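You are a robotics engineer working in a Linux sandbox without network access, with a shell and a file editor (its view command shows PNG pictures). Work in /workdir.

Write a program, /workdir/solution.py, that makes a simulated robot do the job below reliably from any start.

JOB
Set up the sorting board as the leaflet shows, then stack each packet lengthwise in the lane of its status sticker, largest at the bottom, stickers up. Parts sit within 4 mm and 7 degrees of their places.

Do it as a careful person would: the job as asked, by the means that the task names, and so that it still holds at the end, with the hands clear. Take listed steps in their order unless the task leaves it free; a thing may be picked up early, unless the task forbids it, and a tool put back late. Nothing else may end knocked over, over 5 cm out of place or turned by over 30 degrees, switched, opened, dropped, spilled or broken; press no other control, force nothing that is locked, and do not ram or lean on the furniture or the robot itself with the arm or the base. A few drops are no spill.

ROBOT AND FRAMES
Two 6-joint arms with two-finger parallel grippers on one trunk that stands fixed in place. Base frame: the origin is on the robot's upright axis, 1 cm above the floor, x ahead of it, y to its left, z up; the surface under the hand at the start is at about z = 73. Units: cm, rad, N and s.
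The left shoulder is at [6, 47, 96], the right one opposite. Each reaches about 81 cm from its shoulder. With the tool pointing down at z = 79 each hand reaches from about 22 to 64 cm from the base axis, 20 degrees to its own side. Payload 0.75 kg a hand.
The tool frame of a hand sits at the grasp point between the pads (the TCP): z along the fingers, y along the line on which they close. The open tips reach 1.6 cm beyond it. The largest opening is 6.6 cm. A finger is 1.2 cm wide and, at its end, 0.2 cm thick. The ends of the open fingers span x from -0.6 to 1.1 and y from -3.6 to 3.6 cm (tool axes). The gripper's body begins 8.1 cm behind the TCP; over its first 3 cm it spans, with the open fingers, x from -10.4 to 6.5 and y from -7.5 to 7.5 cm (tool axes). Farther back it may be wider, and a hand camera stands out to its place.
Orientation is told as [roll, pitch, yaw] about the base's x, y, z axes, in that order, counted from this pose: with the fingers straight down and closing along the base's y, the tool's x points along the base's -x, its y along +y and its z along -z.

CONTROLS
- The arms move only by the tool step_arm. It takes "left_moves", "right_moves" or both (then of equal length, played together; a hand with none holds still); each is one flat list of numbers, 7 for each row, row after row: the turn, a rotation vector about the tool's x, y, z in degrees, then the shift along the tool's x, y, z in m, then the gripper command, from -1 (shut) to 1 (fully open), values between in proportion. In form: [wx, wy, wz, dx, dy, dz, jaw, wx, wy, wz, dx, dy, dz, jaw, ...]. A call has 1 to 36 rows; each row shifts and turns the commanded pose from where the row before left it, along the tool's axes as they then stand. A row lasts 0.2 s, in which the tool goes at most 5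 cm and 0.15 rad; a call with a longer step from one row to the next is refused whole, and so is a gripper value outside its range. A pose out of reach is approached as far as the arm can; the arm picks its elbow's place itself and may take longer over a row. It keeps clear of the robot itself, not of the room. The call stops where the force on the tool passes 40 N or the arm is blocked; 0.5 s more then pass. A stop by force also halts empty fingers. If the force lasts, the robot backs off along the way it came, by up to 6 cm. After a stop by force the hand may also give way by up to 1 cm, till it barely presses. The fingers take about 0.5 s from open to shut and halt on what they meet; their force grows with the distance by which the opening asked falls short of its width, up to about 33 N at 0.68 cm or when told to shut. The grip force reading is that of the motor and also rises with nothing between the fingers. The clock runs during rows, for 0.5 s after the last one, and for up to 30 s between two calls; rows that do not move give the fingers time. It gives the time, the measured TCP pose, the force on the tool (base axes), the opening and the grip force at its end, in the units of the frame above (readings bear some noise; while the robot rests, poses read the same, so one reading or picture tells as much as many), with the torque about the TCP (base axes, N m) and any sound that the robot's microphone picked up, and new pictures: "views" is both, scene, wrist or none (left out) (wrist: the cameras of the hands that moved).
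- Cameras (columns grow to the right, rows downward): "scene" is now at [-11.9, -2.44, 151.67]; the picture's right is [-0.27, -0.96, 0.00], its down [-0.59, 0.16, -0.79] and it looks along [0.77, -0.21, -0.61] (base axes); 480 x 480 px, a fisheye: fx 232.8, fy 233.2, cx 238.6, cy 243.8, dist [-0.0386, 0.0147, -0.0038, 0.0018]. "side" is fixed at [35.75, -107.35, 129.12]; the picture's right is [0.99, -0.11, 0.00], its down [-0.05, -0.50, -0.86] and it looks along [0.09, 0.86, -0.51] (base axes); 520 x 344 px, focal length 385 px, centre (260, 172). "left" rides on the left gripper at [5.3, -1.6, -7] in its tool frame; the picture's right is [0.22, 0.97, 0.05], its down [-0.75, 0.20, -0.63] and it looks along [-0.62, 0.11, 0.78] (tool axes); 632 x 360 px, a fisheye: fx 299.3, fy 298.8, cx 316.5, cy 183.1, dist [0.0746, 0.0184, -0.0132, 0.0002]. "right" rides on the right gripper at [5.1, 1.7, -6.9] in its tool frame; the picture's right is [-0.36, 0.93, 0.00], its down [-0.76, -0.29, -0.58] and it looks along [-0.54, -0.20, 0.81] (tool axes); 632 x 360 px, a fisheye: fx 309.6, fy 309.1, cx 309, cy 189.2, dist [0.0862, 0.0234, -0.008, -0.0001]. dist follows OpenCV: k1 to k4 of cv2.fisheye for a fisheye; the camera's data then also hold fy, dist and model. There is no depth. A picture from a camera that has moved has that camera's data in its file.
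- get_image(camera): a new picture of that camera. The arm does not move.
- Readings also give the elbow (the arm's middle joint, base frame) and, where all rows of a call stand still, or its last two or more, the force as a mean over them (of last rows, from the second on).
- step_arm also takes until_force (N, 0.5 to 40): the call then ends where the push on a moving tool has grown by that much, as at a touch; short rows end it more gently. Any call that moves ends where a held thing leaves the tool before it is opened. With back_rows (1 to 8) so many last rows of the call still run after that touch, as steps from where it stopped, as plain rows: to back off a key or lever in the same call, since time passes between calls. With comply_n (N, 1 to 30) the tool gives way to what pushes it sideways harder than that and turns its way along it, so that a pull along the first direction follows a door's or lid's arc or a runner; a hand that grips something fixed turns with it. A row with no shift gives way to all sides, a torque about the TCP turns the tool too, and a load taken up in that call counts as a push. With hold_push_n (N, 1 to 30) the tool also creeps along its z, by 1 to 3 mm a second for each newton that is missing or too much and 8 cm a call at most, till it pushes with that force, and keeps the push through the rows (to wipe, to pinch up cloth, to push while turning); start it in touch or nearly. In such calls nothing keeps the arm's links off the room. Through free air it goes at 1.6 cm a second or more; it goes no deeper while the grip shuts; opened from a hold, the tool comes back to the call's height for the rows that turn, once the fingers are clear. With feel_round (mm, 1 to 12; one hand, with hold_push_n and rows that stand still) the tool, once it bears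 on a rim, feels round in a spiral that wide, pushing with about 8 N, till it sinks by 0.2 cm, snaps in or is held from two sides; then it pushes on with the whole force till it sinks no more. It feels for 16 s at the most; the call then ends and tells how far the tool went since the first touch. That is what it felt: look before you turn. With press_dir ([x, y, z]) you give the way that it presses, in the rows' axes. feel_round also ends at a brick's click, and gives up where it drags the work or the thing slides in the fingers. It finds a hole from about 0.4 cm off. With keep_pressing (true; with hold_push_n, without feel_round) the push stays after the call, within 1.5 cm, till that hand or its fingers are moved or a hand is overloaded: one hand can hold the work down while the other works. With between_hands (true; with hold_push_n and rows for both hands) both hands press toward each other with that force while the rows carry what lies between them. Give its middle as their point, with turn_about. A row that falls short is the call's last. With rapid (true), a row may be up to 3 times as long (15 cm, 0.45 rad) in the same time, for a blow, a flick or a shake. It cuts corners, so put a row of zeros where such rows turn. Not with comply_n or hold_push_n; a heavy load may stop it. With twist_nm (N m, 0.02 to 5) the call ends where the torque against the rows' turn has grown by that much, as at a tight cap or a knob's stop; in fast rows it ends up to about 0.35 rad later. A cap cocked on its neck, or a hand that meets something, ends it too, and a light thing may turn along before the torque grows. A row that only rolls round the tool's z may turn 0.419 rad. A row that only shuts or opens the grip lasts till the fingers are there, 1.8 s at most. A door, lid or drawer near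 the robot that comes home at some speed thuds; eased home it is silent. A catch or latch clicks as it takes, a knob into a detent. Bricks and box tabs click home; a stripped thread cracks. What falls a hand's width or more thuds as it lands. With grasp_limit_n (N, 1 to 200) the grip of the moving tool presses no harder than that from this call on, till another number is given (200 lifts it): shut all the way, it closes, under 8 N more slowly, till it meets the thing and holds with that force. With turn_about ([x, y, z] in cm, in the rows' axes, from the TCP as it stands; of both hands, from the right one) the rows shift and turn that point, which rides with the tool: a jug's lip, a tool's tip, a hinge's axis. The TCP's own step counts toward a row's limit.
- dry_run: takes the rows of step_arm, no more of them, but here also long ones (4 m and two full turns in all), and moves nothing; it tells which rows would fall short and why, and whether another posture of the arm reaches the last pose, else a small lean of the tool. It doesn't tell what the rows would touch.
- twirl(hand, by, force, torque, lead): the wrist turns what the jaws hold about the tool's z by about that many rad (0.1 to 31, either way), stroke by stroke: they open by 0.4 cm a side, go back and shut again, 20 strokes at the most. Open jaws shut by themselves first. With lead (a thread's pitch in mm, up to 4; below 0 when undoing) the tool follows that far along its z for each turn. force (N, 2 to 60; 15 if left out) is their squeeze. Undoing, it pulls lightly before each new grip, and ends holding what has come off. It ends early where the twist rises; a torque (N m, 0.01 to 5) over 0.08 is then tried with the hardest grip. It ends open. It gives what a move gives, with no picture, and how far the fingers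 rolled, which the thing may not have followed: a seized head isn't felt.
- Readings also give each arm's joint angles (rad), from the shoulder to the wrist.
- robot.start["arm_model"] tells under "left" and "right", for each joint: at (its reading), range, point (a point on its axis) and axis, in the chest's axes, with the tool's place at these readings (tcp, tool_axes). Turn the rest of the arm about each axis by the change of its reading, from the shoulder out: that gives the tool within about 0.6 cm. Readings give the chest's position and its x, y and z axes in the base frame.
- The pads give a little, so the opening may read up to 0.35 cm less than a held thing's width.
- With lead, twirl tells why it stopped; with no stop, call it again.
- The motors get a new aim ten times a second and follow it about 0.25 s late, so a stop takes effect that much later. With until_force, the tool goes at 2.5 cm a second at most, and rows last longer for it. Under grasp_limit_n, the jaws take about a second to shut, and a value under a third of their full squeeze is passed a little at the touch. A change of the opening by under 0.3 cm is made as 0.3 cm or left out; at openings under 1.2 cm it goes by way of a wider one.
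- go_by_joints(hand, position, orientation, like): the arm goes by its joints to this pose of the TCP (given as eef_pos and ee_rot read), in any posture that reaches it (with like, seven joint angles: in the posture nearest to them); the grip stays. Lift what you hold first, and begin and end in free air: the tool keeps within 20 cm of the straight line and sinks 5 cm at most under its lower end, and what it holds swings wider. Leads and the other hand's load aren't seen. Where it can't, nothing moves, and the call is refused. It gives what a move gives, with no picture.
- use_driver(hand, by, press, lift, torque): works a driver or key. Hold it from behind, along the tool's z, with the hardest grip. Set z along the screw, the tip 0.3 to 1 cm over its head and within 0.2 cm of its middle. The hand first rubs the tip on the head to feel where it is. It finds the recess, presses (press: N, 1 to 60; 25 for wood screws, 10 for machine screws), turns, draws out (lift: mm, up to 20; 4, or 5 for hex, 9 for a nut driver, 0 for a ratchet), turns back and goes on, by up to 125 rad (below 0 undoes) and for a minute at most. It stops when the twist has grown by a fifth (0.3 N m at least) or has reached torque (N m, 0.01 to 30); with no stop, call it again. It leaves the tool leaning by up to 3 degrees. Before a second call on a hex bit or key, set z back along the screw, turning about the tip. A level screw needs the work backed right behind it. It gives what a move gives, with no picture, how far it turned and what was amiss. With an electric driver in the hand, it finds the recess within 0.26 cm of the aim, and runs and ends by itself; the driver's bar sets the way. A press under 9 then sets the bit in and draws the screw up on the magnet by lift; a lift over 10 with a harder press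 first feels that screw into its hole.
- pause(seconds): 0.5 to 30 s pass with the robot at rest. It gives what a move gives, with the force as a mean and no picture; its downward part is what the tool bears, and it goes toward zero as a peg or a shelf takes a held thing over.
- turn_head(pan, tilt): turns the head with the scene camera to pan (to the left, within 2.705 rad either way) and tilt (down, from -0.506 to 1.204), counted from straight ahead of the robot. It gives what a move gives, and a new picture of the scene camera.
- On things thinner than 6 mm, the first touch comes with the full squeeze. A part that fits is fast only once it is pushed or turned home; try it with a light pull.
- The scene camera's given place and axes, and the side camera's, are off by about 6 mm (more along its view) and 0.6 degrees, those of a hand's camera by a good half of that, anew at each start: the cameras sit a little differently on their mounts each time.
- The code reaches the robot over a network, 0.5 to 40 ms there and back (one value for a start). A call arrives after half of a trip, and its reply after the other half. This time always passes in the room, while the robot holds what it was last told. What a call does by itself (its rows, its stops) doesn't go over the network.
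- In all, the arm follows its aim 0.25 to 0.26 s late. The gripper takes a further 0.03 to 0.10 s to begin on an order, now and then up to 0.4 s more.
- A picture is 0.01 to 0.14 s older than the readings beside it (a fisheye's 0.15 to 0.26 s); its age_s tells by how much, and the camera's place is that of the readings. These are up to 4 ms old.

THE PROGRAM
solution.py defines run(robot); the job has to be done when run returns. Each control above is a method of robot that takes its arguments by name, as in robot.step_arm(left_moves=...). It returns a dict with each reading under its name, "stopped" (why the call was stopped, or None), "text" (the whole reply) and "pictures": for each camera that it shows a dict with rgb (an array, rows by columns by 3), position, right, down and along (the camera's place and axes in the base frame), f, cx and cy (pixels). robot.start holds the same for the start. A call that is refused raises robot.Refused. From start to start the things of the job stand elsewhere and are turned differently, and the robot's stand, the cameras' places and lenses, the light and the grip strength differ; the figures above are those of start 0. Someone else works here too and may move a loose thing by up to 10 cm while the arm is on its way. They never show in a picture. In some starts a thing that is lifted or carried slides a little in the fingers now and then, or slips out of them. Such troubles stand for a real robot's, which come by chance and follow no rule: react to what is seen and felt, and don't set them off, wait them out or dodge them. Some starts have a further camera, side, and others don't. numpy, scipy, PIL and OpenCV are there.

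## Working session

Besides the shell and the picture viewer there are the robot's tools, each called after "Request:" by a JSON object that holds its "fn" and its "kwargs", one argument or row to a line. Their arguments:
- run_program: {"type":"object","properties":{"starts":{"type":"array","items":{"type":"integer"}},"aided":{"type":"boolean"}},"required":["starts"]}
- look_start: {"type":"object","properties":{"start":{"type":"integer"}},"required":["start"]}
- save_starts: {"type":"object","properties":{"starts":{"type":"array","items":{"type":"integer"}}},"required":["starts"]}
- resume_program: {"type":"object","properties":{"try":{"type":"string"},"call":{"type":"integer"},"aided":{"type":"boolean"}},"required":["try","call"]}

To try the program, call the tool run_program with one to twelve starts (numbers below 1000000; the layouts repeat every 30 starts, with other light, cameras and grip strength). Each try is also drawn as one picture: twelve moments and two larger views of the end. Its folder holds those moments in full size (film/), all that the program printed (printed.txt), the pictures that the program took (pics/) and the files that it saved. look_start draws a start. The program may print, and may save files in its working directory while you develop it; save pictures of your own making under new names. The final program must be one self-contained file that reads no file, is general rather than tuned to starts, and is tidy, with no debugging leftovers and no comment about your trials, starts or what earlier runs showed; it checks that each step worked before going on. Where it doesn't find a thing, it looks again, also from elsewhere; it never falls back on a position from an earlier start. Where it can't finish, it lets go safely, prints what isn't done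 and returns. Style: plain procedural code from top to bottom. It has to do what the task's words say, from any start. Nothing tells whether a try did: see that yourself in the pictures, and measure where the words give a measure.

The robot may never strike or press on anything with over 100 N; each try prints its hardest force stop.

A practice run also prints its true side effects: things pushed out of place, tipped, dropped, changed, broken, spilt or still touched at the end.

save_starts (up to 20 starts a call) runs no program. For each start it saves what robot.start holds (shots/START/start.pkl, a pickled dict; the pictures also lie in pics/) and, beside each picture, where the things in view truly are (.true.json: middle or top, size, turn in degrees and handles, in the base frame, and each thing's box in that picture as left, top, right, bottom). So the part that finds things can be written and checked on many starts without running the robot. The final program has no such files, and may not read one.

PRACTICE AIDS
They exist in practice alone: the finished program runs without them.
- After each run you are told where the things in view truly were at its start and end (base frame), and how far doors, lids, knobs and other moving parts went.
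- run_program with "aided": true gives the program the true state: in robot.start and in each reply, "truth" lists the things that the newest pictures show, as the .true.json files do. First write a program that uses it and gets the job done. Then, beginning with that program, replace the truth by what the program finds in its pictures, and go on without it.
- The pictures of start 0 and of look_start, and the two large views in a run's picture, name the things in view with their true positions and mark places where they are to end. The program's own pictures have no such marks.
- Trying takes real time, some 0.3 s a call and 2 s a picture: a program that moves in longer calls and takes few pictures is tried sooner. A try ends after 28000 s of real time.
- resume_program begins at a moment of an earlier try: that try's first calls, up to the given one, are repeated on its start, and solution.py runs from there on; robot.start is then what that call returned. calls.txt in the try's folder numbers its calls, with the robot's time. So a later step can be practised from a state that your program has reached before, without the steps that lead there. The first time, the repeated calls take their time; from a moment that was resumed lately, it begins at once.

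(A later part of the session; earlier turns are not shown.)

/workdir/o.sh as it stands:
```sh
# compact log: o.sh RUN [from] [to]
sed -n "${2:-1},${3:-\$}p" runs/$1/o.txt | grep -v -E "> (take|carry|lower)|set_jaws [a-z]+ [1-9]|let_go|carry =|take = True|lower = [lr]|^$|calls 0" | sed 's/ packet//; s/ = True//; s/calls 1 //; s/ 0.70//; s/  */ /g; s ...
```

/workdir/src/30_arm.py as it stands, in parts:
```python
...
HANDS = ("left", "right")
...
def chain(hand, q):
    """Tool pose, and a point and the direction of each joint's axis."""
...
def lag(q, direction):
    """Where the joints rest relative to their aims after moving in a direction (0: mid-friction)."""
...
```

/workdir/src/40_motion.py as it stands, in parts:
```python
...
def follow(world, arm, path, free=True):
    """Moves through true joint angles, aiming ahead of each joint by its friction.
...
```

```bash
cd /workdir; sh o.sh 014_start0 | grep -v END | tail -50 | cut -c1-110; sh o.sh 014_start3 | grep -B5 "lower = None" | cut -c1-110; tail -1 runs/014_start3/o.txt
```

```text
152 settle right calls 4 mm [-0.2 0.5 0.9] deg 0.3 F [-0. -0. -5.]
154 fit9 divider 3 v2 sup 0.48 paint 0.85 n 259 mm [-0.4 -0.1 0.4] deg [0.1 -1.1 0. ]
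155 glide right mm [1.3 -0. -0.4] deg 0.3 F [-16. -9. 0.]
162 settle right = False calls 7 mm [2.8 1.1 3.3] deg 0.7 F [13. 5. -3.]
162 lower = None 
163 plan_carry right = move(r[l-1 tip[-0. -0.1 3.1] r0 c0.0] -> r[l-1 tip[-0. -0.1 3.1] r0 c0.0] at [57.2 -22.
165 go_to_see left divider 3 
167 fit10 divider 3 v2 sup 0.51 paint 0.85 n 233 mm [1.2 0.2 0.6] deg [-0.1 0.3 -0. ]
168 glide right mm [2.2 -0.5 4.5] deg 0.3 F [3. 1. 3.]
172 settle right calls 4 mm [1.3 0.5 1. ] deg 0.3 F [3. 2. 0.]
174 fit11 divider 3 v2 sup 0.45 paint 0.85 n 252 mm [0.2 -0.1 0.3] deg [0.2 -0.7 -0.2]
175 glide right mm [1.5 0.7 2.9] deg 0.6 F [-1. -0. 2.]
177 settle right calls 2 mm [-0.3 -0.1 -1.5] deg 0.2 F [-3. -2. -4.]
178 glide right 0.30 False mm [1.8 -0.3 11.5] deg 0.6 F [3. 1. 14.]
180 fit12 divider 3 v2 sup 0.59 paint 0.85 n 249 mm [-5.6 -0.8 1.8] deg [-2. 7.5 0.4]
180 lower = None 
181 plan_carry right = move(r[l6 tip[-0. -0. 2.8] r0 c0.0] -> r[l6 tip[-0. -0. 2.8] r0 c0.0] at [57.2 -22.8 73
183 go_to_see left divider 3 
185 fit13 divider 3 v2 sup 0.61 paint 0.85 n 259 mm [-1.1 -0.1 0.4] deg [-0. 0.2 -0.2]
186 glide right mm [-0.2 -0. 2.8] deg 0.3 F [3. 1. 2.]
188 fit14 divider 3 v2 sup 0.58 paint 0.85 n 274 mm [0.8 0.1 -0.1] deg [-0. -0.2 0.2]
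189 glide right mm [0.4 0.5 2.7] deg 0.4 F [4. 1. 2.]
192 settle right calls 3 mm [0.2 0.1 1.3] deg 0.3 F [15. 7. -4.]
193 glide right 0.30 False mm [-0.6 -0.8 3.5] deg 0.3 F [2. 4. 5.]
195 fit15 divider 3 v2 sup 0.54 paint 0.85 n 264 mm [0. -0.1 -1. ] deg [-0.1 0.2 0.2]
200 fit16 divider 3 v2 sup 0.62 paint 0.85 n 397 mm [-0.1 -1. -0.1] deg [0.1 -0.1 -0. ]
200 confirm divider 3 seat mm [-0.3 -1.1 -0.1] deg 0.1
200 PLAN divider 1 move(r[l-7 tip[0. 0. 2.9] r0 c0.0] -> r[l-7 tip[0. 0. 2.9] r0 c0.0] at [56.1 -13.1 73.9] ya
204 fit17 divider 1 v1 sup 0.79 paint 0.85 n 179 mm [0.2 0. 0.3] deg [-0.1 -0.3 -0.3]
204 confirm divider 1 seat mm [-166.5 89.9 -7.4] deg 74.9
205 glide right mm [0.2 0.2 1.5] deg 0.3 F [1. 2. 4.]
206 fit18 divider 1 v1 sup 0.61 paint 0.85 n 167 mm [-0.2 0.3 0.4] deg [-0.1 -0.1 -0.1]
206 confirm divider 1 seat mm [-166.7 90.3 -7. ] deg 74.8
207 glide right mm [0.1 -0.8 1.2] deg 0.2 F [-0. -1. 3.]
208 set_jaws right 0 open 0.20 N 33.1
212 go_to_see left divider 1 
214 fit19 divider 1 v2 sup 0.44 paint 0.85 n 257 mm [-0.1 -0.2 0.3] deg [-0.2 0.6 -0.3]
215 glide right mm [0.2 1.1 -0.6] deg 0.3 F [5. 2. 2.]
217 fit20 divider 1 v2 sup 0.62 paint 0.85 n 274 mm [0.3 0.1 1.2] deg [0.1 -1.1 0. ]
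218 glide right mm [-0.4 -0.6 0.1] deg 0.3 F [-15. -10. 0.]
225 settle right calls 7 mm [-0.2 -1. 0.4] deg 0.4 F [14. 10. -3.]
226 glide right 0.30 False mm [0.3 1.1 12.2] deg 0.6 F [-13. -9. 10.]
228 fit21 divider 1 v2 sup 0.57 paint 0.85 n 283 mm [2. -0.8 0.4] deg [-1.9 -4.6 0.9]
228 lower = None 
229 plan_carry right = move(r[l-3 tip[-0. 0. 2.8] r0 c0.0] -> r[l-3 tip[-0. 0. 2.8] r0 c0.2] at [56.1 -13.1 73
231 go_to_see left divider 1 
233 fit22 divider 1 v2 sup 0.53 paint 0.85 n 266 mm [1. 1.4 -2.2] deg [1.5 -0.4 -1. ]
233 lower = None 
ABORT trouble
233 real 482 cpu 32
186 settle left calls 2 mm [-0. -0.3 -3.8] deg 0.4 F [4. -4. -4.]
188 fit15 divider 4 v2 sup 0.53 paint 0.85 n 280 mm [0.1 0.1 0.1] deg [0.6 -0.3 -0.1]
189 glide left mm [-0.2 -0.7 0.4] deg 0.1 F [-13. 11. 0.]
190 glide left 0.30 False mm [-0.2 -0.8 7.2] deg 0.4 F [-18. 12. 8.]
192 fit16 divider 4 v2 sup 0.44 paint 0.85 n 261 mm [1.5 -0. 3.8] deg [-0.2 -2.7 0.1]
192 lower = None 
--
351 fit48 green sign v2 sup 0.50 paint 0.90 n 180 mm [-0.2 -0.2 -0. ] deg [-0. 0.1 0.1]
352 glide right mm [0.3 0.8 0.7] deg 0.2 F [14. 12. -2.]
356 settle right calls 4 mm [0.6 -0.5 1. ] deg 0.1 F [-1. -1. -4.]
357 glide right 0.30 False mm [3.5 2.3 11.4] deg 1.1 F [-2. -3. 10.]
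359 fit49 green sign v2 sup 0.57 paint 0.92 n 127 mm [0.2 -0.2 0.1] deg [-0.6 -0. -0.2]
359 lower = None 
--
368 fit51 green sign v2 sup 0.57 paint 0.95 n 179 mm [0.3 0.7 1.1] deg [0.5 -0.5 0.3]
369 glide right mm [-2.7 -3.5 -3. ] deg 0.8 F [-12. -11. 1.]
376 settle right calls 7 mm [0.6 0.4 -0.5] deg 0.4 F [-0. 0. 1.]
377 glide right 0.30 False mm [3.5 2.4 14.4] deg 1.3 F [-4. -3. 12.]
379 fit52 green sign v2 sup 0.60 paint 0.95 n 134 mm [-0.8 -0.6 0.4] deg [-0.4 1. 0.3]
379 lower = None 
--
388 fit54 green sign v2 sup 0.52 paint 0.94 n 169 mm [-0.2 -0.5 1.4] deg [0.7 -0.4 0.1]
389 glide right mm [-1.8 -1.3 -1.4] deg 0.6 F [-13. -10. 0.]
390 settle right mm [-0.1 0.5 -1.3] deg 0.1 F [-12. -10. 2.]
391 glide right 0.30 False mm [3.4 3.6 15.9] deg 1.5 F [-1. -0. 16.]
393 fit55 green sign v2 sup 0.53 paint 0.94 n 130 mm [-0.9 -0.5 -0.3] deg [-0.7 1.4 0.6]
393 lower = None 
END  777.6 #393 real 741 cpu 41
```

```bash
cd /workdir && cat >> lib.py <<'EOF'
def stream(f):
    f=open(f,'rb'); out=[]
    while True:
        try: out.append(pickle.load(f))
        except Exception: return out
EOF
cat > m26.py <<'EOF'
from lib import *
import sys
np.set_printoptions(formatter={'float':lambda x:'%5.1f'%x})
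for r in stream('runs/%s/follow.pkl'%sys.argv[1]):
    if int(sys.argv[2])<=r['n']<=int(sys.argv[3]):
        J=[0,1,2,4]; print(r['n'],'want',(r['path'][-1]-r['q0'])[J]*1e3,'got',(r['q1']-r['q0'])[J]*1e3,'daim',(r['aim1']-r['aim0'])[J]*1e3,'lag',(r['q1']-r['aim1']-lag(r['q1'],0))[J]*1e3)
print((lag(r['q1'],-1)-lag(r['q1'],0))*1e3)
EOF
python3 m26.py 014_start0 147 193; python3 m26.py 014_start3 366 391
```

```text
148 want [  9.6  30.9  38.5 -56.1] got [  9.0  39.1  34.6 -46.5] daim [ 13.5  30.0  47.6 -58.4] lag [ -5.0 -15.4  -8.5   8.9]
149 want [ -0.8  -1.2  -3.1  -5.7] got [ -0.3   1.6  -5.9 -11.6] daim [ -6.0 -41.5 -14.8  -1.9] lag [  0.7  27.6   0.3  -0.9]
150 want [  0.5  -4.0   1.4   7.3] got [  2.8  -1.4   0.8  11.0] daim [  5.8  -3.6   9.7   7.9] lag [ -2.3  29.9  -8.5   2.2]
151 want [ -1.8  -3.4  -0.3  -0.7] got [ -1.7  -3.3   0.7   5.0] daim [ -5.5  -3.0  -0.3   0.2] lag [  1.5  29.6  -7.5   7.0]
152 want [ -1.0  -0.2  -0.9  -5.6] got [  0.7  -0.9  -2.9  -2.0] daim [ -1.0  -0.2  -9.0  -4.7] lag [  3.2  28.8  -1.5   9.6]
155 want [ -3.7  32.6 -29.8  10.3] got [ -5.2  34.7 -32.7   7.1] daim [ -3.4  78.2 -30.1  15.2] lag [  1.4 -14.8  -4.1   1.5]
156 want [  1.0  -0.3  -0.0   5.5] got [  0.1   2.4  -5.0   4.6] daim [  4.8  -0.3  -0.0   4.2] lag [ -3.3 -12.1  -9.1   1.9]
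157 want [  0.8  -0.3   0.1   5.2] got [  0.1   3.0  -8.3  16.2] daim [  0.7  -0.3   0.1   5.1] lag [ -3.9  -8.9 -17.5  13.0]
158 want [  0.9   1.3  -1.2  -2.3] got [  1.1   5.7 -13.4   2.0] daim [  0.8   8.0 -15.8  -1.0] lag [ -3.6 -11.3 -15.2  16.0]
159 want [ -0.1   0.5   2.3   4.1] got [  0.1   0.7  -1.5   0.7] daim [ -0.1   0.5   1.1   7.3] lag [ -3.4 -11.0 -17.8   9.5]
160 want [  0.1  -0.1   4.2   2.8] got [  1.1  -1.2  16.9  -8.1] daim [  0.1  -0.1   3.6   2.3] lag [ -2.4 -12.1  -4.5  -0.9]
161 want [  0.0  -2.0  -3.7   2.1] got [  1.5  -1.4  -2.0  11.5] daim [  0.0 -45.9   2.1   0.4] lag [ -1.0  32.4  -8.6  10.1]
162 want [  0.3  -0.2  -5.9  -4.2] got [  0.5  -8.1  -1.8 -16.7] daim [  0.3  -0.2  -5.7  -7.9] lag [ -0.7  24.6  -4.7   1.3]
163 want [  0.0 -41.2 -55.2  96.4] got [  0.7 -52.6 -33.2  82.4] daim [  0.0 -48.7 -54.7  93.2] lag [ -0.1  21.0  16.7  -9.5]
164 want [ -3.6   7.1   2.9   1.1] got [ -2.6   1.7  -1.9   6.4] daim [ -5.2  42.4  18.8  -4.5] lag [  2.6 -19.7  -4.0   1.4]
165 want [-67.6 125.3 -163.4  78.5] got [-69.5 128.9 -167.8  84.5] daim [-67.6 126.7 -165.9  90.2] lag [  3.6 -16.9   2.1   3.9]
168 want [ -0.8  25.9  66.8 -92.8] got [ -3.8  25.3  52.6 -82.4] daim [ -0.2  22.6  68.9 -95.3] lag [ -0.8 -18.2 -16.2  11.5]
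169 want [  2.0   5.7   3.2  -0.3] got [  2.5   1.9   5.5  -8.1] daim [  5.2   5.5  -2.5  -0.3] lag [ -3.6 -21.7  -8.3   3.7]
170 want [ -0.9   1.3   3.9   1.5] got [  0.6   8.2   0.7   6.3] daim [ -5.0   0.7   4.3   3.5] lag [  2.0 -14.3 -11.8   6.5]
171 want [ -0.9  -1.1  -2.5  -1.6] got [ -1.8  -1.8 -15.7   0.9] daim [ -0.7 -40.4 -17.3  -4.0] lag [  0.9  24.3 -10.3  11.5]
172 want [ -0.2   0.9   3.7   8.0] got [ -0.2   0.5   4.0   3.7] daim [ -0.2  40.8   9.2  12.8] lag [  0.9 -15.9 -15.5   2.4]
175 want [  1.0  18.9  -3.2  -4.7] got [  0.6  12.4  -0.6 -11.4] daim [  5.3  18.8 -10.6 -11.9] lag [ -3.9 -22.4  -5.6   2.9]
176 want [  0.2   4.7   1.0   3.5] got [ -0.6  10.6  -2.0  10.0] daim [  0.2   2.1  10.3   5.0] lag [ -4.7 -14.0 -17.9   7.9]
177 want [ -0.0  -1.5  -3.4  -1.6] got [  1.0  -1.5  -0.5  -3.7] daim [ -0.0 -40.3 -13.7  -1.5] lag [ -3.6  24.9  -4.7   5.7]
178 want [ -0.1  29.5  14.4 -46.1] got [ -2.3   8.9  15.0 -37.0] daim [ -0.1  69.1  26.2 -46.4] lag [ -5.8 -35.3 -15.8  15.2]
181 want [  0.0 -48.8 -41.0  89.8] got [  3.8 -39.7 -44.5  90.6] daim [  0.0 -108.7 -51.9  98.8] lag [ -2.0  33.8  -8.6   7.0]
182 want [  6.6 -144.4 238.9 -222.7] got [  6.6 -148.5 246.9 -224.3] daim [  8.3 -138.7 247.7 -221.9] lag [ -3.7  25.4  -9.2   4.6]
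183 want [238.6 -216.3 277.4 -81.2] got [242.4 -213.5 277.2 -81.7] daim [245.4 -258.9 290.3 -83.8] lag [  0.6  30.4 -12.1   6.6]
186 want [ -1.1  44.5  20.8 -71.9] got [ -1.2  36.3  26.8 -74.2] daim [ -5.0  82.6  23.9 -71.8] lag [  0.8 -20.9  -6.4   3.0]
189 want [ -0.3  20.5  -0.2 -12.7] got [  0.1  13.3   4.7 -17.5] daim [ -0.3  17.2  -0.2 -13.6] lag [  1.2 -24.8  -1.5  -0.9]
190 want [ -0.5   4.5   0.4  -0.4] got [ -0.8   7.9  -1.2   6.3] daim [ -0.5   1.6   0.4  -0.4] lag [  0.8 -18.6  -3.0   5.8]
191 want [  0.6  -0.9  -2.1  -3.5] got [  2.0   0.2  -0.5  -2.2] daim [  5.1 -44.1  -1.2   1.3] lag [ -2.3  25.6  -2.3   2.3]
192 want [ -1.7  -1.6  -1.8  -0.6] got [ -1.3  -5.5   1.5  -4.0] daim [ -5.3  -1.4  -1.6  -0.5] lag [  1.7  21.5   0.8  -1.3]
193 want [ -0.3  40.7   5.5 -41.6] got [  0.3  29.0  16.5 -44.4] daim [ -0.3  82.3  13.5 -42.1] lag [  2.3 -31.9   4.0  -3.6]
[  3.5  21.6   7.3   3.2   4.0   3.4]
366 want [  0.7   0.8   6.3   3.1] got [  2.0  -0.3   6.4   0.0] daim [ -0.5  -0.9   7.1   5.5] lag [ -5.6 -10.2 -23.2   4.0]
369 want [  0.6  29.0 -24.5  13.6] got [  0.4  23.2  -4.1  12.7] daim [  0.8  28.8 -21.6  13.2] lag [ -6.1 -15.9  -5.7   3.5]
370 want [  1.8   0.2 -10.3  -7.1] got [  2.5   3.6  -6.6 -11.9] daim [  1.7   0.2  -2.1 -15.9] lag [ -5.2 -12.5 -10.2   7.6]
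371 want [  0.1  -0.9  -6.3   5.2] got [  0.5  -1.5  -4.4   8.0] daim [  0.1 -49.7  -5.7  10.6] lag [ -4.8  35.8  -8.8   5.1]
372 want [  1.0  -0.1  -2.6  -1.3] got [  0.3  -3.0  -3.8  -3.1] daim [  1.5  -0.1  -2.3  -5.6] lag [ -5.9  32.9 -10.3   7.5]
373 want [ -1.1   1.3   2.9   1.2] got [ -0.5  -0.2   6.0   6.4] daim [ -6.9  48.0   9.4   4.7] lag [  0.5 -15.2 -13.7   9.3]
374 want [ -0.5   1.3  -1.4  -7.0] got [ -0.0   3.5  -6.7   0.2] daim [ -0.5   1.1  -6.0  -7.3] lag [  0.9 -12.9 -14.3  16.8]
375 want [  0.1   1.2  -1.3  -2.1] got [ -0.6   6.2 -11.0   2.0] daim [  0.1   1.6  -2.1  -1.1] lag [  0.2  -8.2 -23.3  19.9]
376 want [  0.4  -0.1   0.5   3.3] got [ -0.0  -0.2   2.1  -1.9] daim [  0.4  -0.1   0.5  10.8] lag [ -0.3  -8.3 -21.7   7.2]
377 want [ -1.9  21.3  16.1 -34.8] got [ -3.0   1.5   7.8 -28.2] daim [ -2.6  21.9  13.7 -45.1] lag [ -0.7 -28.7 -27.6  24.1]
380 want [  0.0 -43.0 -50.8  93.2] got [  0.5 -51.2 -33.5  87.0] daim [ -0.0 -109.4 -56.8 109.4] lag [ -0.2  29.6  -4.5   1.7]
381 want [  3.2 -20.3  16.6   2.4] got [  2.1 -20.9  15.9   2.9] daim [  8.6 -23.3  27.3  -0.0] lag [ -6.7  32.0 -15.8   4.7]
382 want [ 27.2 -97.7  49.5 -44.1] got [ 29.4 -88.1  44.7 -44.5] daim [ 33.5 -127.8  57.5 -46.9] lag [ -4.1  28.4 -12.3   6.8]
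385 want [ -8.1  25.4  72.8 -100.8] got [ -8.0  21.8  68.6 -104.2] daim [-14.9  68.3  72.6 -112.1] lag [  0.3 -14.5 -19.7  12.6]
386 want [  0.5   2.9   5.5   2.0] got [  2.2   0.9  13.5  -3.1] daim [  7.1   1.5   3.8  11.0] lag [ -4.6 -15.0 -10.0  -1.4]
389 want [  0.1  35.6 -41.9  18.8] got [  0.9  35.4 -37.7  24.3] daim [  0.1  35.2 -42.0  18.1] lag [ -3.7 -15.1  -5.7   4.9]
390 want [  0.0   1.0  -6.3  -3.5] got [  0.6   3.4  -6.2  -7.2] daim [  0.0   0.9  -4.6 -12.3] lag [ -3.2 -12.6  -7.2   9.9]
391 want [ -1.4  21.4  13.0 -33.7] got [ -1.2   1.2   0.8 -25.0] daim [ -5.4  21.8  16.0 -34.3] lag [  1.0 -33.2 -22.3  19.2]
[  3.5  23.7   7.6   3.2   4.0   3.4]
```

```bash
cd /workdir && cat > m27.py <<'EOF'
from lib import *
import sys
np.set_printoptions(formatter={'float':lambda x:'%5.2f'%x})
def jac(h,q):
    T,P,A=chain(h,q); return np.r_[np.cross(A,T[:3,3]-P).T,A.T]
S=[]
for run in ('014_start0','014_start3'):
  for h in HANDS:
    R=[r for r in stream('runs/%s/follow.pkl'%run) if r['hand']==h]
    for r in R:
        r['J']=jac(h,r['q1']); r['tau']=r['J'].T@np.r_[np.array(r['F'])/100,r['M']]; r['e']=(r['q1']-r['aim1']-lag(r['q1'],0))*1e3; r['fr']=(lag(r['q1'],-1)-lag(r['q1'],0))*1e3
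    S.append(R)
A=sum(S,[]); tau=np.array([r['tau'] for r in A]); e=np.array([r['e'] for r in A])
c=np.array([np.polyfit(tau[:,j],e[:,j],1)[0] for j in range(6)]); print('mrad/Nm',c,'sd tau',tau.std(0),'sd e',e.std(0),'res',(e-c*tau).std(0))
import matplotlib; matplotlib.use('Agg'); import matplotlib.pyplot as plt
f,ax=plt.subplots(4,3,figsize=(14,10))
for j in range(6): ax.flat[j].plot(tau[:,j],e[:,j],'.',ms=3)
for k,R in enumerate(S):
    x=np.array([r['J']@(r['e']-c*r['tau'])/1e3*[10,10,10,1e3,1e3,1e3] for r in R])
    print(len(R),'mean',x.mean(0),'sd',x.std(0)); 
    for l in (1,2,4,8): print('   lag',l,(x[l:]-x[:-l]).std(0)/2**.5)
    if k in(1,3):
        for j in range(3): ax[2+k//2,j].plot([r['n'] for r in R][25:],x[25:,j],'.-')
plt.tight_layout(); plt.savefig('v/a.png',dpi=85)
EOF
python3 m27.py
```

```text
mrad/Nm [ 0.66  5.39  1.55  5.05  0.73 31.48] sd tau [ 0.64  1.71  2.35  0.17  1.79  0.03] sd e [ 3.18 20.97 11.11  5.26  7.75  5.78] res [ 3.15 18.83 10.49  5.19  7.64  5.68]Traceback (most recent call last):
  File "/workdir/m27.py", line 15, in <module>
    import matplotlib; matplotlib.use('Agg'); import matplotlib.pyplot as plt
    ^^^^^^^^^^^^^^^^^
ModuleNotFoundError: No module named 'matplotlib'
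```

View /workdir/v/a.png

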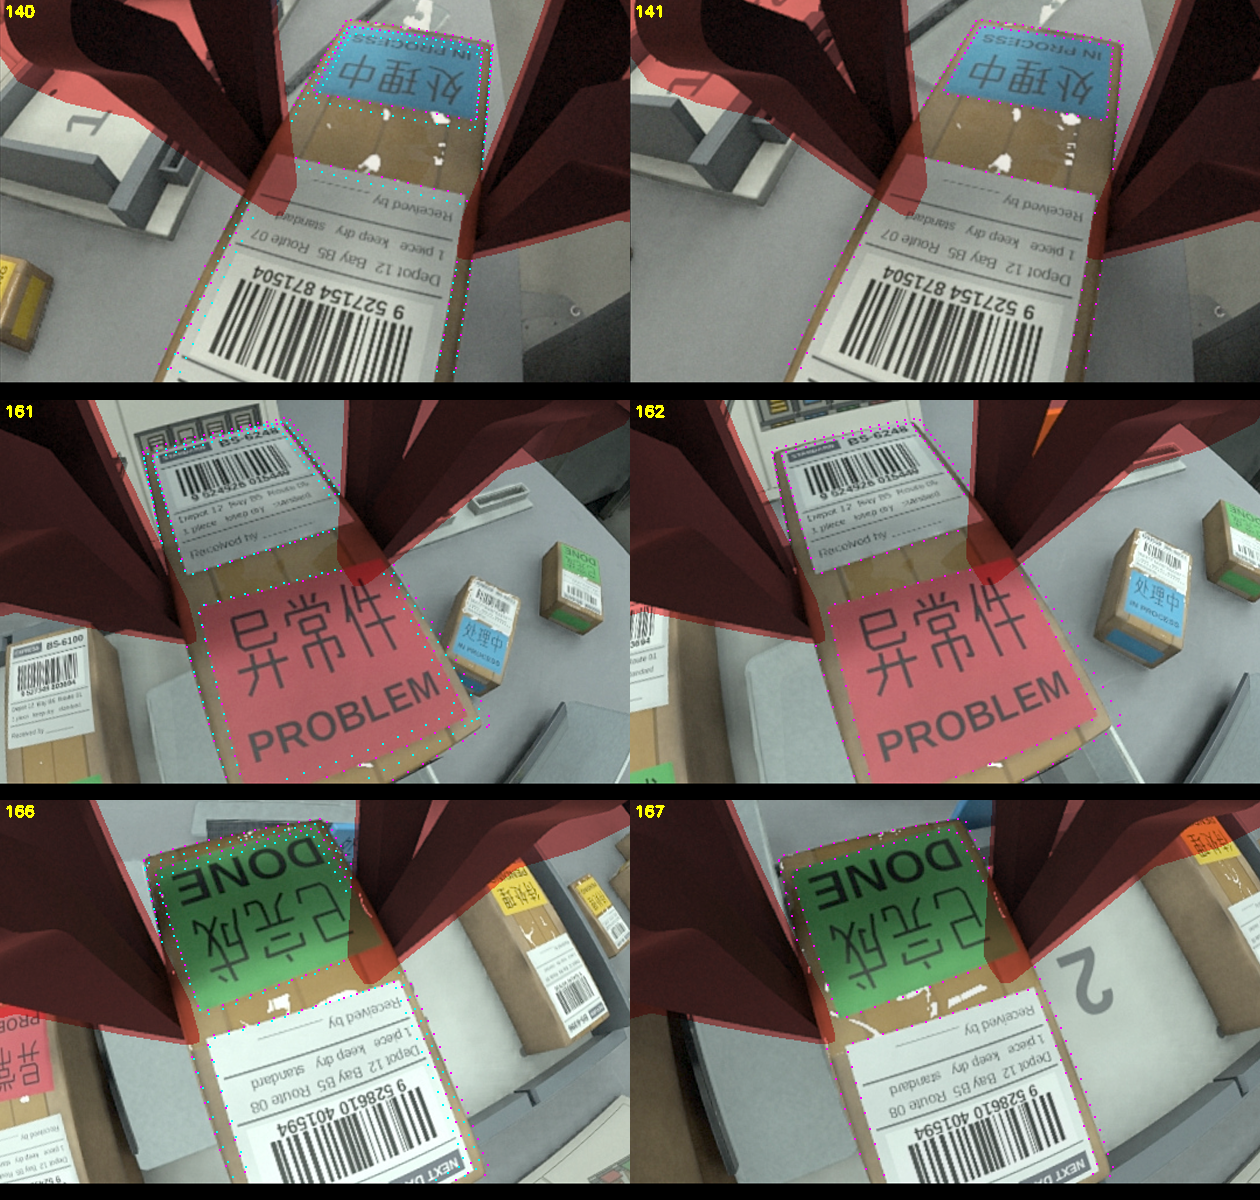

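```bash
cd /workdir && wc -l src/* && cat build.sh && cat dbg0.py dbg5.py
```

```text
  177 src/10_geometry.py
  128 src/20_edges.py
   61 src/25_models.py
   92 src/27_parts.py
  108 src/30_arm.py
  198 src/40_motion.py
  227 src/50_calibrate.py
  172 src/60_find.py
   56 src/62_leaflet.py
   73 src/64_stock.py
   50 src/66_watch.py
   74 src/70_plan.py
   91 src/72_moves.py
  142 src/80_handle.py
   24 src/90_run.py
   34 src/kin0.py
 1707 total
cd /workdir; cat src/[0-9]*.py $1 > solution.py; python3 -c "import solution"
import pickle,time,glob,os
_o=open('o.txt','w',buffering=1)
np.set_printoptions(precision=2,suppress=True,linewidth=200)
def say(*a): print(*a,file=_o)
def checkpoint(w):
    r={k:v for k,v in w['reading'].items() if k not in('pictures','truth')}
    pickle.dump({**w,'robot':None,'reading':r},open('ck_%.2f.pkl'%r['t'],'wb'))
def restore(robot):
    t=robot.start['t']
    if t<1: return None
    F=glob.glob('/workdir/runs/*/ck_*.pkl'); f=min(F,key=lambda f:abs(float(f.split('ck_')[1][:-4])-t))
    w=pickle.load(open(f,'rb')); say('restored',f,t,np.subtract(w['reading']['left_eef_pos'],robot.start['left_eef_pos'])); w['robot']=robot; w['reading']=robot.start
    return w

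_W={}; _V=[]; _F=open('fits.pkl','wb')
def _t(): return '%6.1f #%d'%(_W['w']['reading']['t'],_W['robot'].n)
def _d(a):
    if isinstance(a,dict) and 'name' in a: return a['name']
    if isinstance(a,dict) and 'offsets' in a: return a['hand']
    if isinstance(a,dict) and 'take' in a: return 'move(%s -> %s at %s yaw %.0f last %s c%.1f)'%(_d(a['take']),_d(a['leave']),a['T'][:3,3].round(1),heading(a['T'])/DEG,a['last'],a['cost'])
    if isinstance(a,dict) and 'grasp' in a: g=a['grasp']; return '%s[l%.0f tip%s r%.0f c%.1f]'%(a['hand'][0],np.arcsin(np.clip(g[1,2],-1,1))/DEG,apply(g,TIP).round(1),a.get('roll',0)/DEG,a['cost'])
    if a is None or isinstance(a,(bool,np.bool_,int,str)): return str(a)
    if isinstance(a,float): return '%.2f'%a
    if isinstance(a,np.ndarray) and a.shape==(3,): return str(a.round(1))
    return ''
def _wrap(name,pre=False,extra=None):
    f=globals().get(name)
    if f is None: return
    def g(*a,**k):
        if pre: say(_t(),'>',name,*filter(None,map(_d,a[1:])))
        n=_W['robot'].n; r=f(*a,**k)
        say(_t(),' ',name,*([] if pre else filter(None,map(_d,a[1:]))),'=',_d(r),extra(a,r,_W['robot'].n-n) if extra else '')
        if (name=='lower' and not r) or name.startswith('search'):
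            _W['bad']=_W.get('bad',0)+1
            if _W['bad']>_BAD: raise _Stop('trouble')
        return r
    globals()[name]=g
class _Robot:
    def __init__(s,r): s.r=r; s.n=0; s.p=0; s.start=r.start; s.Refused=r.Refused
    def __getattr__(s,k):
        def f(**kw):
            s.n+=1
            if time.time()-_T0>_LIMIT: raise _Stop('time')
            try: r=getattr(s.r,k)(**kw)
            except s.Refused as e: say('REFUSED',k,e); raise
            if r.get('stopped'): say(_t(),'STOPPED',r['stopped'])
            for l in r.get('text','').split('\n'):
                if 'sound' in l.lower() or 'heard' in l.lower(): say(_t(),'SOUND',l)
            return r
        return f
_fit_part=fit_part
def fit_part(w,views,part,T,modes):
    r=_fit_part(w,views,part,T,modes)
    if w['table'] is not None and len(views)<=3:
        n=len(_V); _V.append(0); d=twist_between(T,r['T'])
        say(_t(),'   fit%d'%n,part['name'],'v%d sup %.2f paint %.2f n %d'%(len(views),r['support'],r['paint'],r['count']),'mm',(d[:3]*10).round(1),'deg',(d[3:]/DEG).round(1))
        pickle.dump({'n':n,'t':w['reading']['t'],'name':part['name'],'T':T,'modes':modes,'fit':r,'scale':w['scale'],'board':w['board'],'poses':[p['T'] for p in w['parts']],
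          'views':[{**v,'rgb':cv2.imencode('.jpg',v['rgb'],[1,97,cv2.IMWRITE_JPEG_SAMPLING_FACTOR,cv2.IMWRITE_JPEG_SAMPLING_FACTOR_444])[1],'free':cv2.imencode('.png',v['free'])[1],'paint':cv2.imencode('.png',v['paint'])[1]} for v in views]},_F); _F.flush()
    return r
def _err(a,r,n):
    d=twist_between(a[2],tool(a[0],a[1])); return 'calls %d mm %s deg %.1f F %s'%(n,(d[:3]*10).round(1),np.linalg.norm(d[3:])/DEG,np.round(a[0]['reading'][a[1]['hand']+'_wrist_force']))
def _seat(w,p):
    if p['T'] is None or p['seat'] is None: return 'unknown'
    m=pose(p['size'][2]/2*Z); d=(inverse(w['board'])@p['T']@m-p['seat']@m)[:3,3]; return 'seat mm %s deg %.1f'%((d*10).round(1),misfit(w,p,p['T'],w['board']@p['seat'])[1]/DEG)
for _n in ('take','carry','lower','search_near','search','inspect','hand_over','make_room'): _wrap(_n,True)
for _n in ('plan_carry','go_to_see','let_go'): _wrap(_n)
_wrap('confirm',extra=lambda a,r,n:_seat(a[0],a[2]))
_wrap('settle',extra=_err); _wrap('glide',extra=_err)
_wrap('set_jaws',extra=lambda a,r,n:'open %.2f N %.1f'%(opening(a[0],a[1]),a[0]['reading'][a[1]['hand']+'_grasp_force']))
_plan_move=plan_move
def plan_move(w,*a):
    checkpoint(w); r=_plan_move(w,*a); say('\n'+_t(),'PLAN',*map(_d,a),_d(r)); return r
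_make_world=make_world; _take_stock=take_stock; _run=run
def make_world(robot):
    w=restore(robot); _W['resumed']=bool(w); f=_make_world(robot) if not w else w
    if w:
        for p,q in zip(w['parts'],make_parts()): p.update({k:v for k,v in q.items() if k not in p or k in('edges','skin','boxes','opaque','rests')})
        if 'patch' in globals(): patch(w)
    _W['w']=f; return f
def take_stock(w):
    if _W['resumed']: return True
    r=_take_stock(w); say(_t(),'stock',r,'k %.3f'%w['scale'],w['board'][:3,3],'%.1f'%(heading(w['board'])/DEG),w['order'],'missing',[p['name'] for p in w['parts'] if p['T'] is None]); return r
def run(robot):
    _W['robot']=_Robot(robot); t0=time.time()
    try: _run(_W['robot'])
    except _Stop as e: say('ABORT',e); print('ABORT',e)
    except Exception:
        import traceback; say(traceback.format_exc()); raise
    w=_W['w']; checkpoint(w)
    for p in w['parts']: say('END',p['name'],p['tries'],_seat(w,p))
    say('END',_t(),'real %.0f cpu %.0f'%(time.time()-t0,time.process_time()))

class _Stop(Exception): pass
_T0=time.time(); _LIMIT=1500; _BAD=3
_follow=follow; _G=open('follow.pkl','wb')
def follow(w,a,path,free=True):
    b=dict(hand=a['hand'],q0=joints(w,a)-a['offsets'],aim0=solve(a['hand'],a['aim']),miss=a['miss'].copy(),path=np.array(path)-a['offsets'],free=free,held=_d(a['held']),known=a['aim_known'])
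    r=_follow(w,a,path,free); pickle.dump(dict(b,q1=joints(w,a)-a['offsets'],aim1=solve(a['hand'],a['aim']),ok=r,F=w['reading'][a['hand']+'_wrist_force'],M=w['reading'][a['hand']+'_moment'],n=_W['robot'].n),_G); _G.flush(); return r
```

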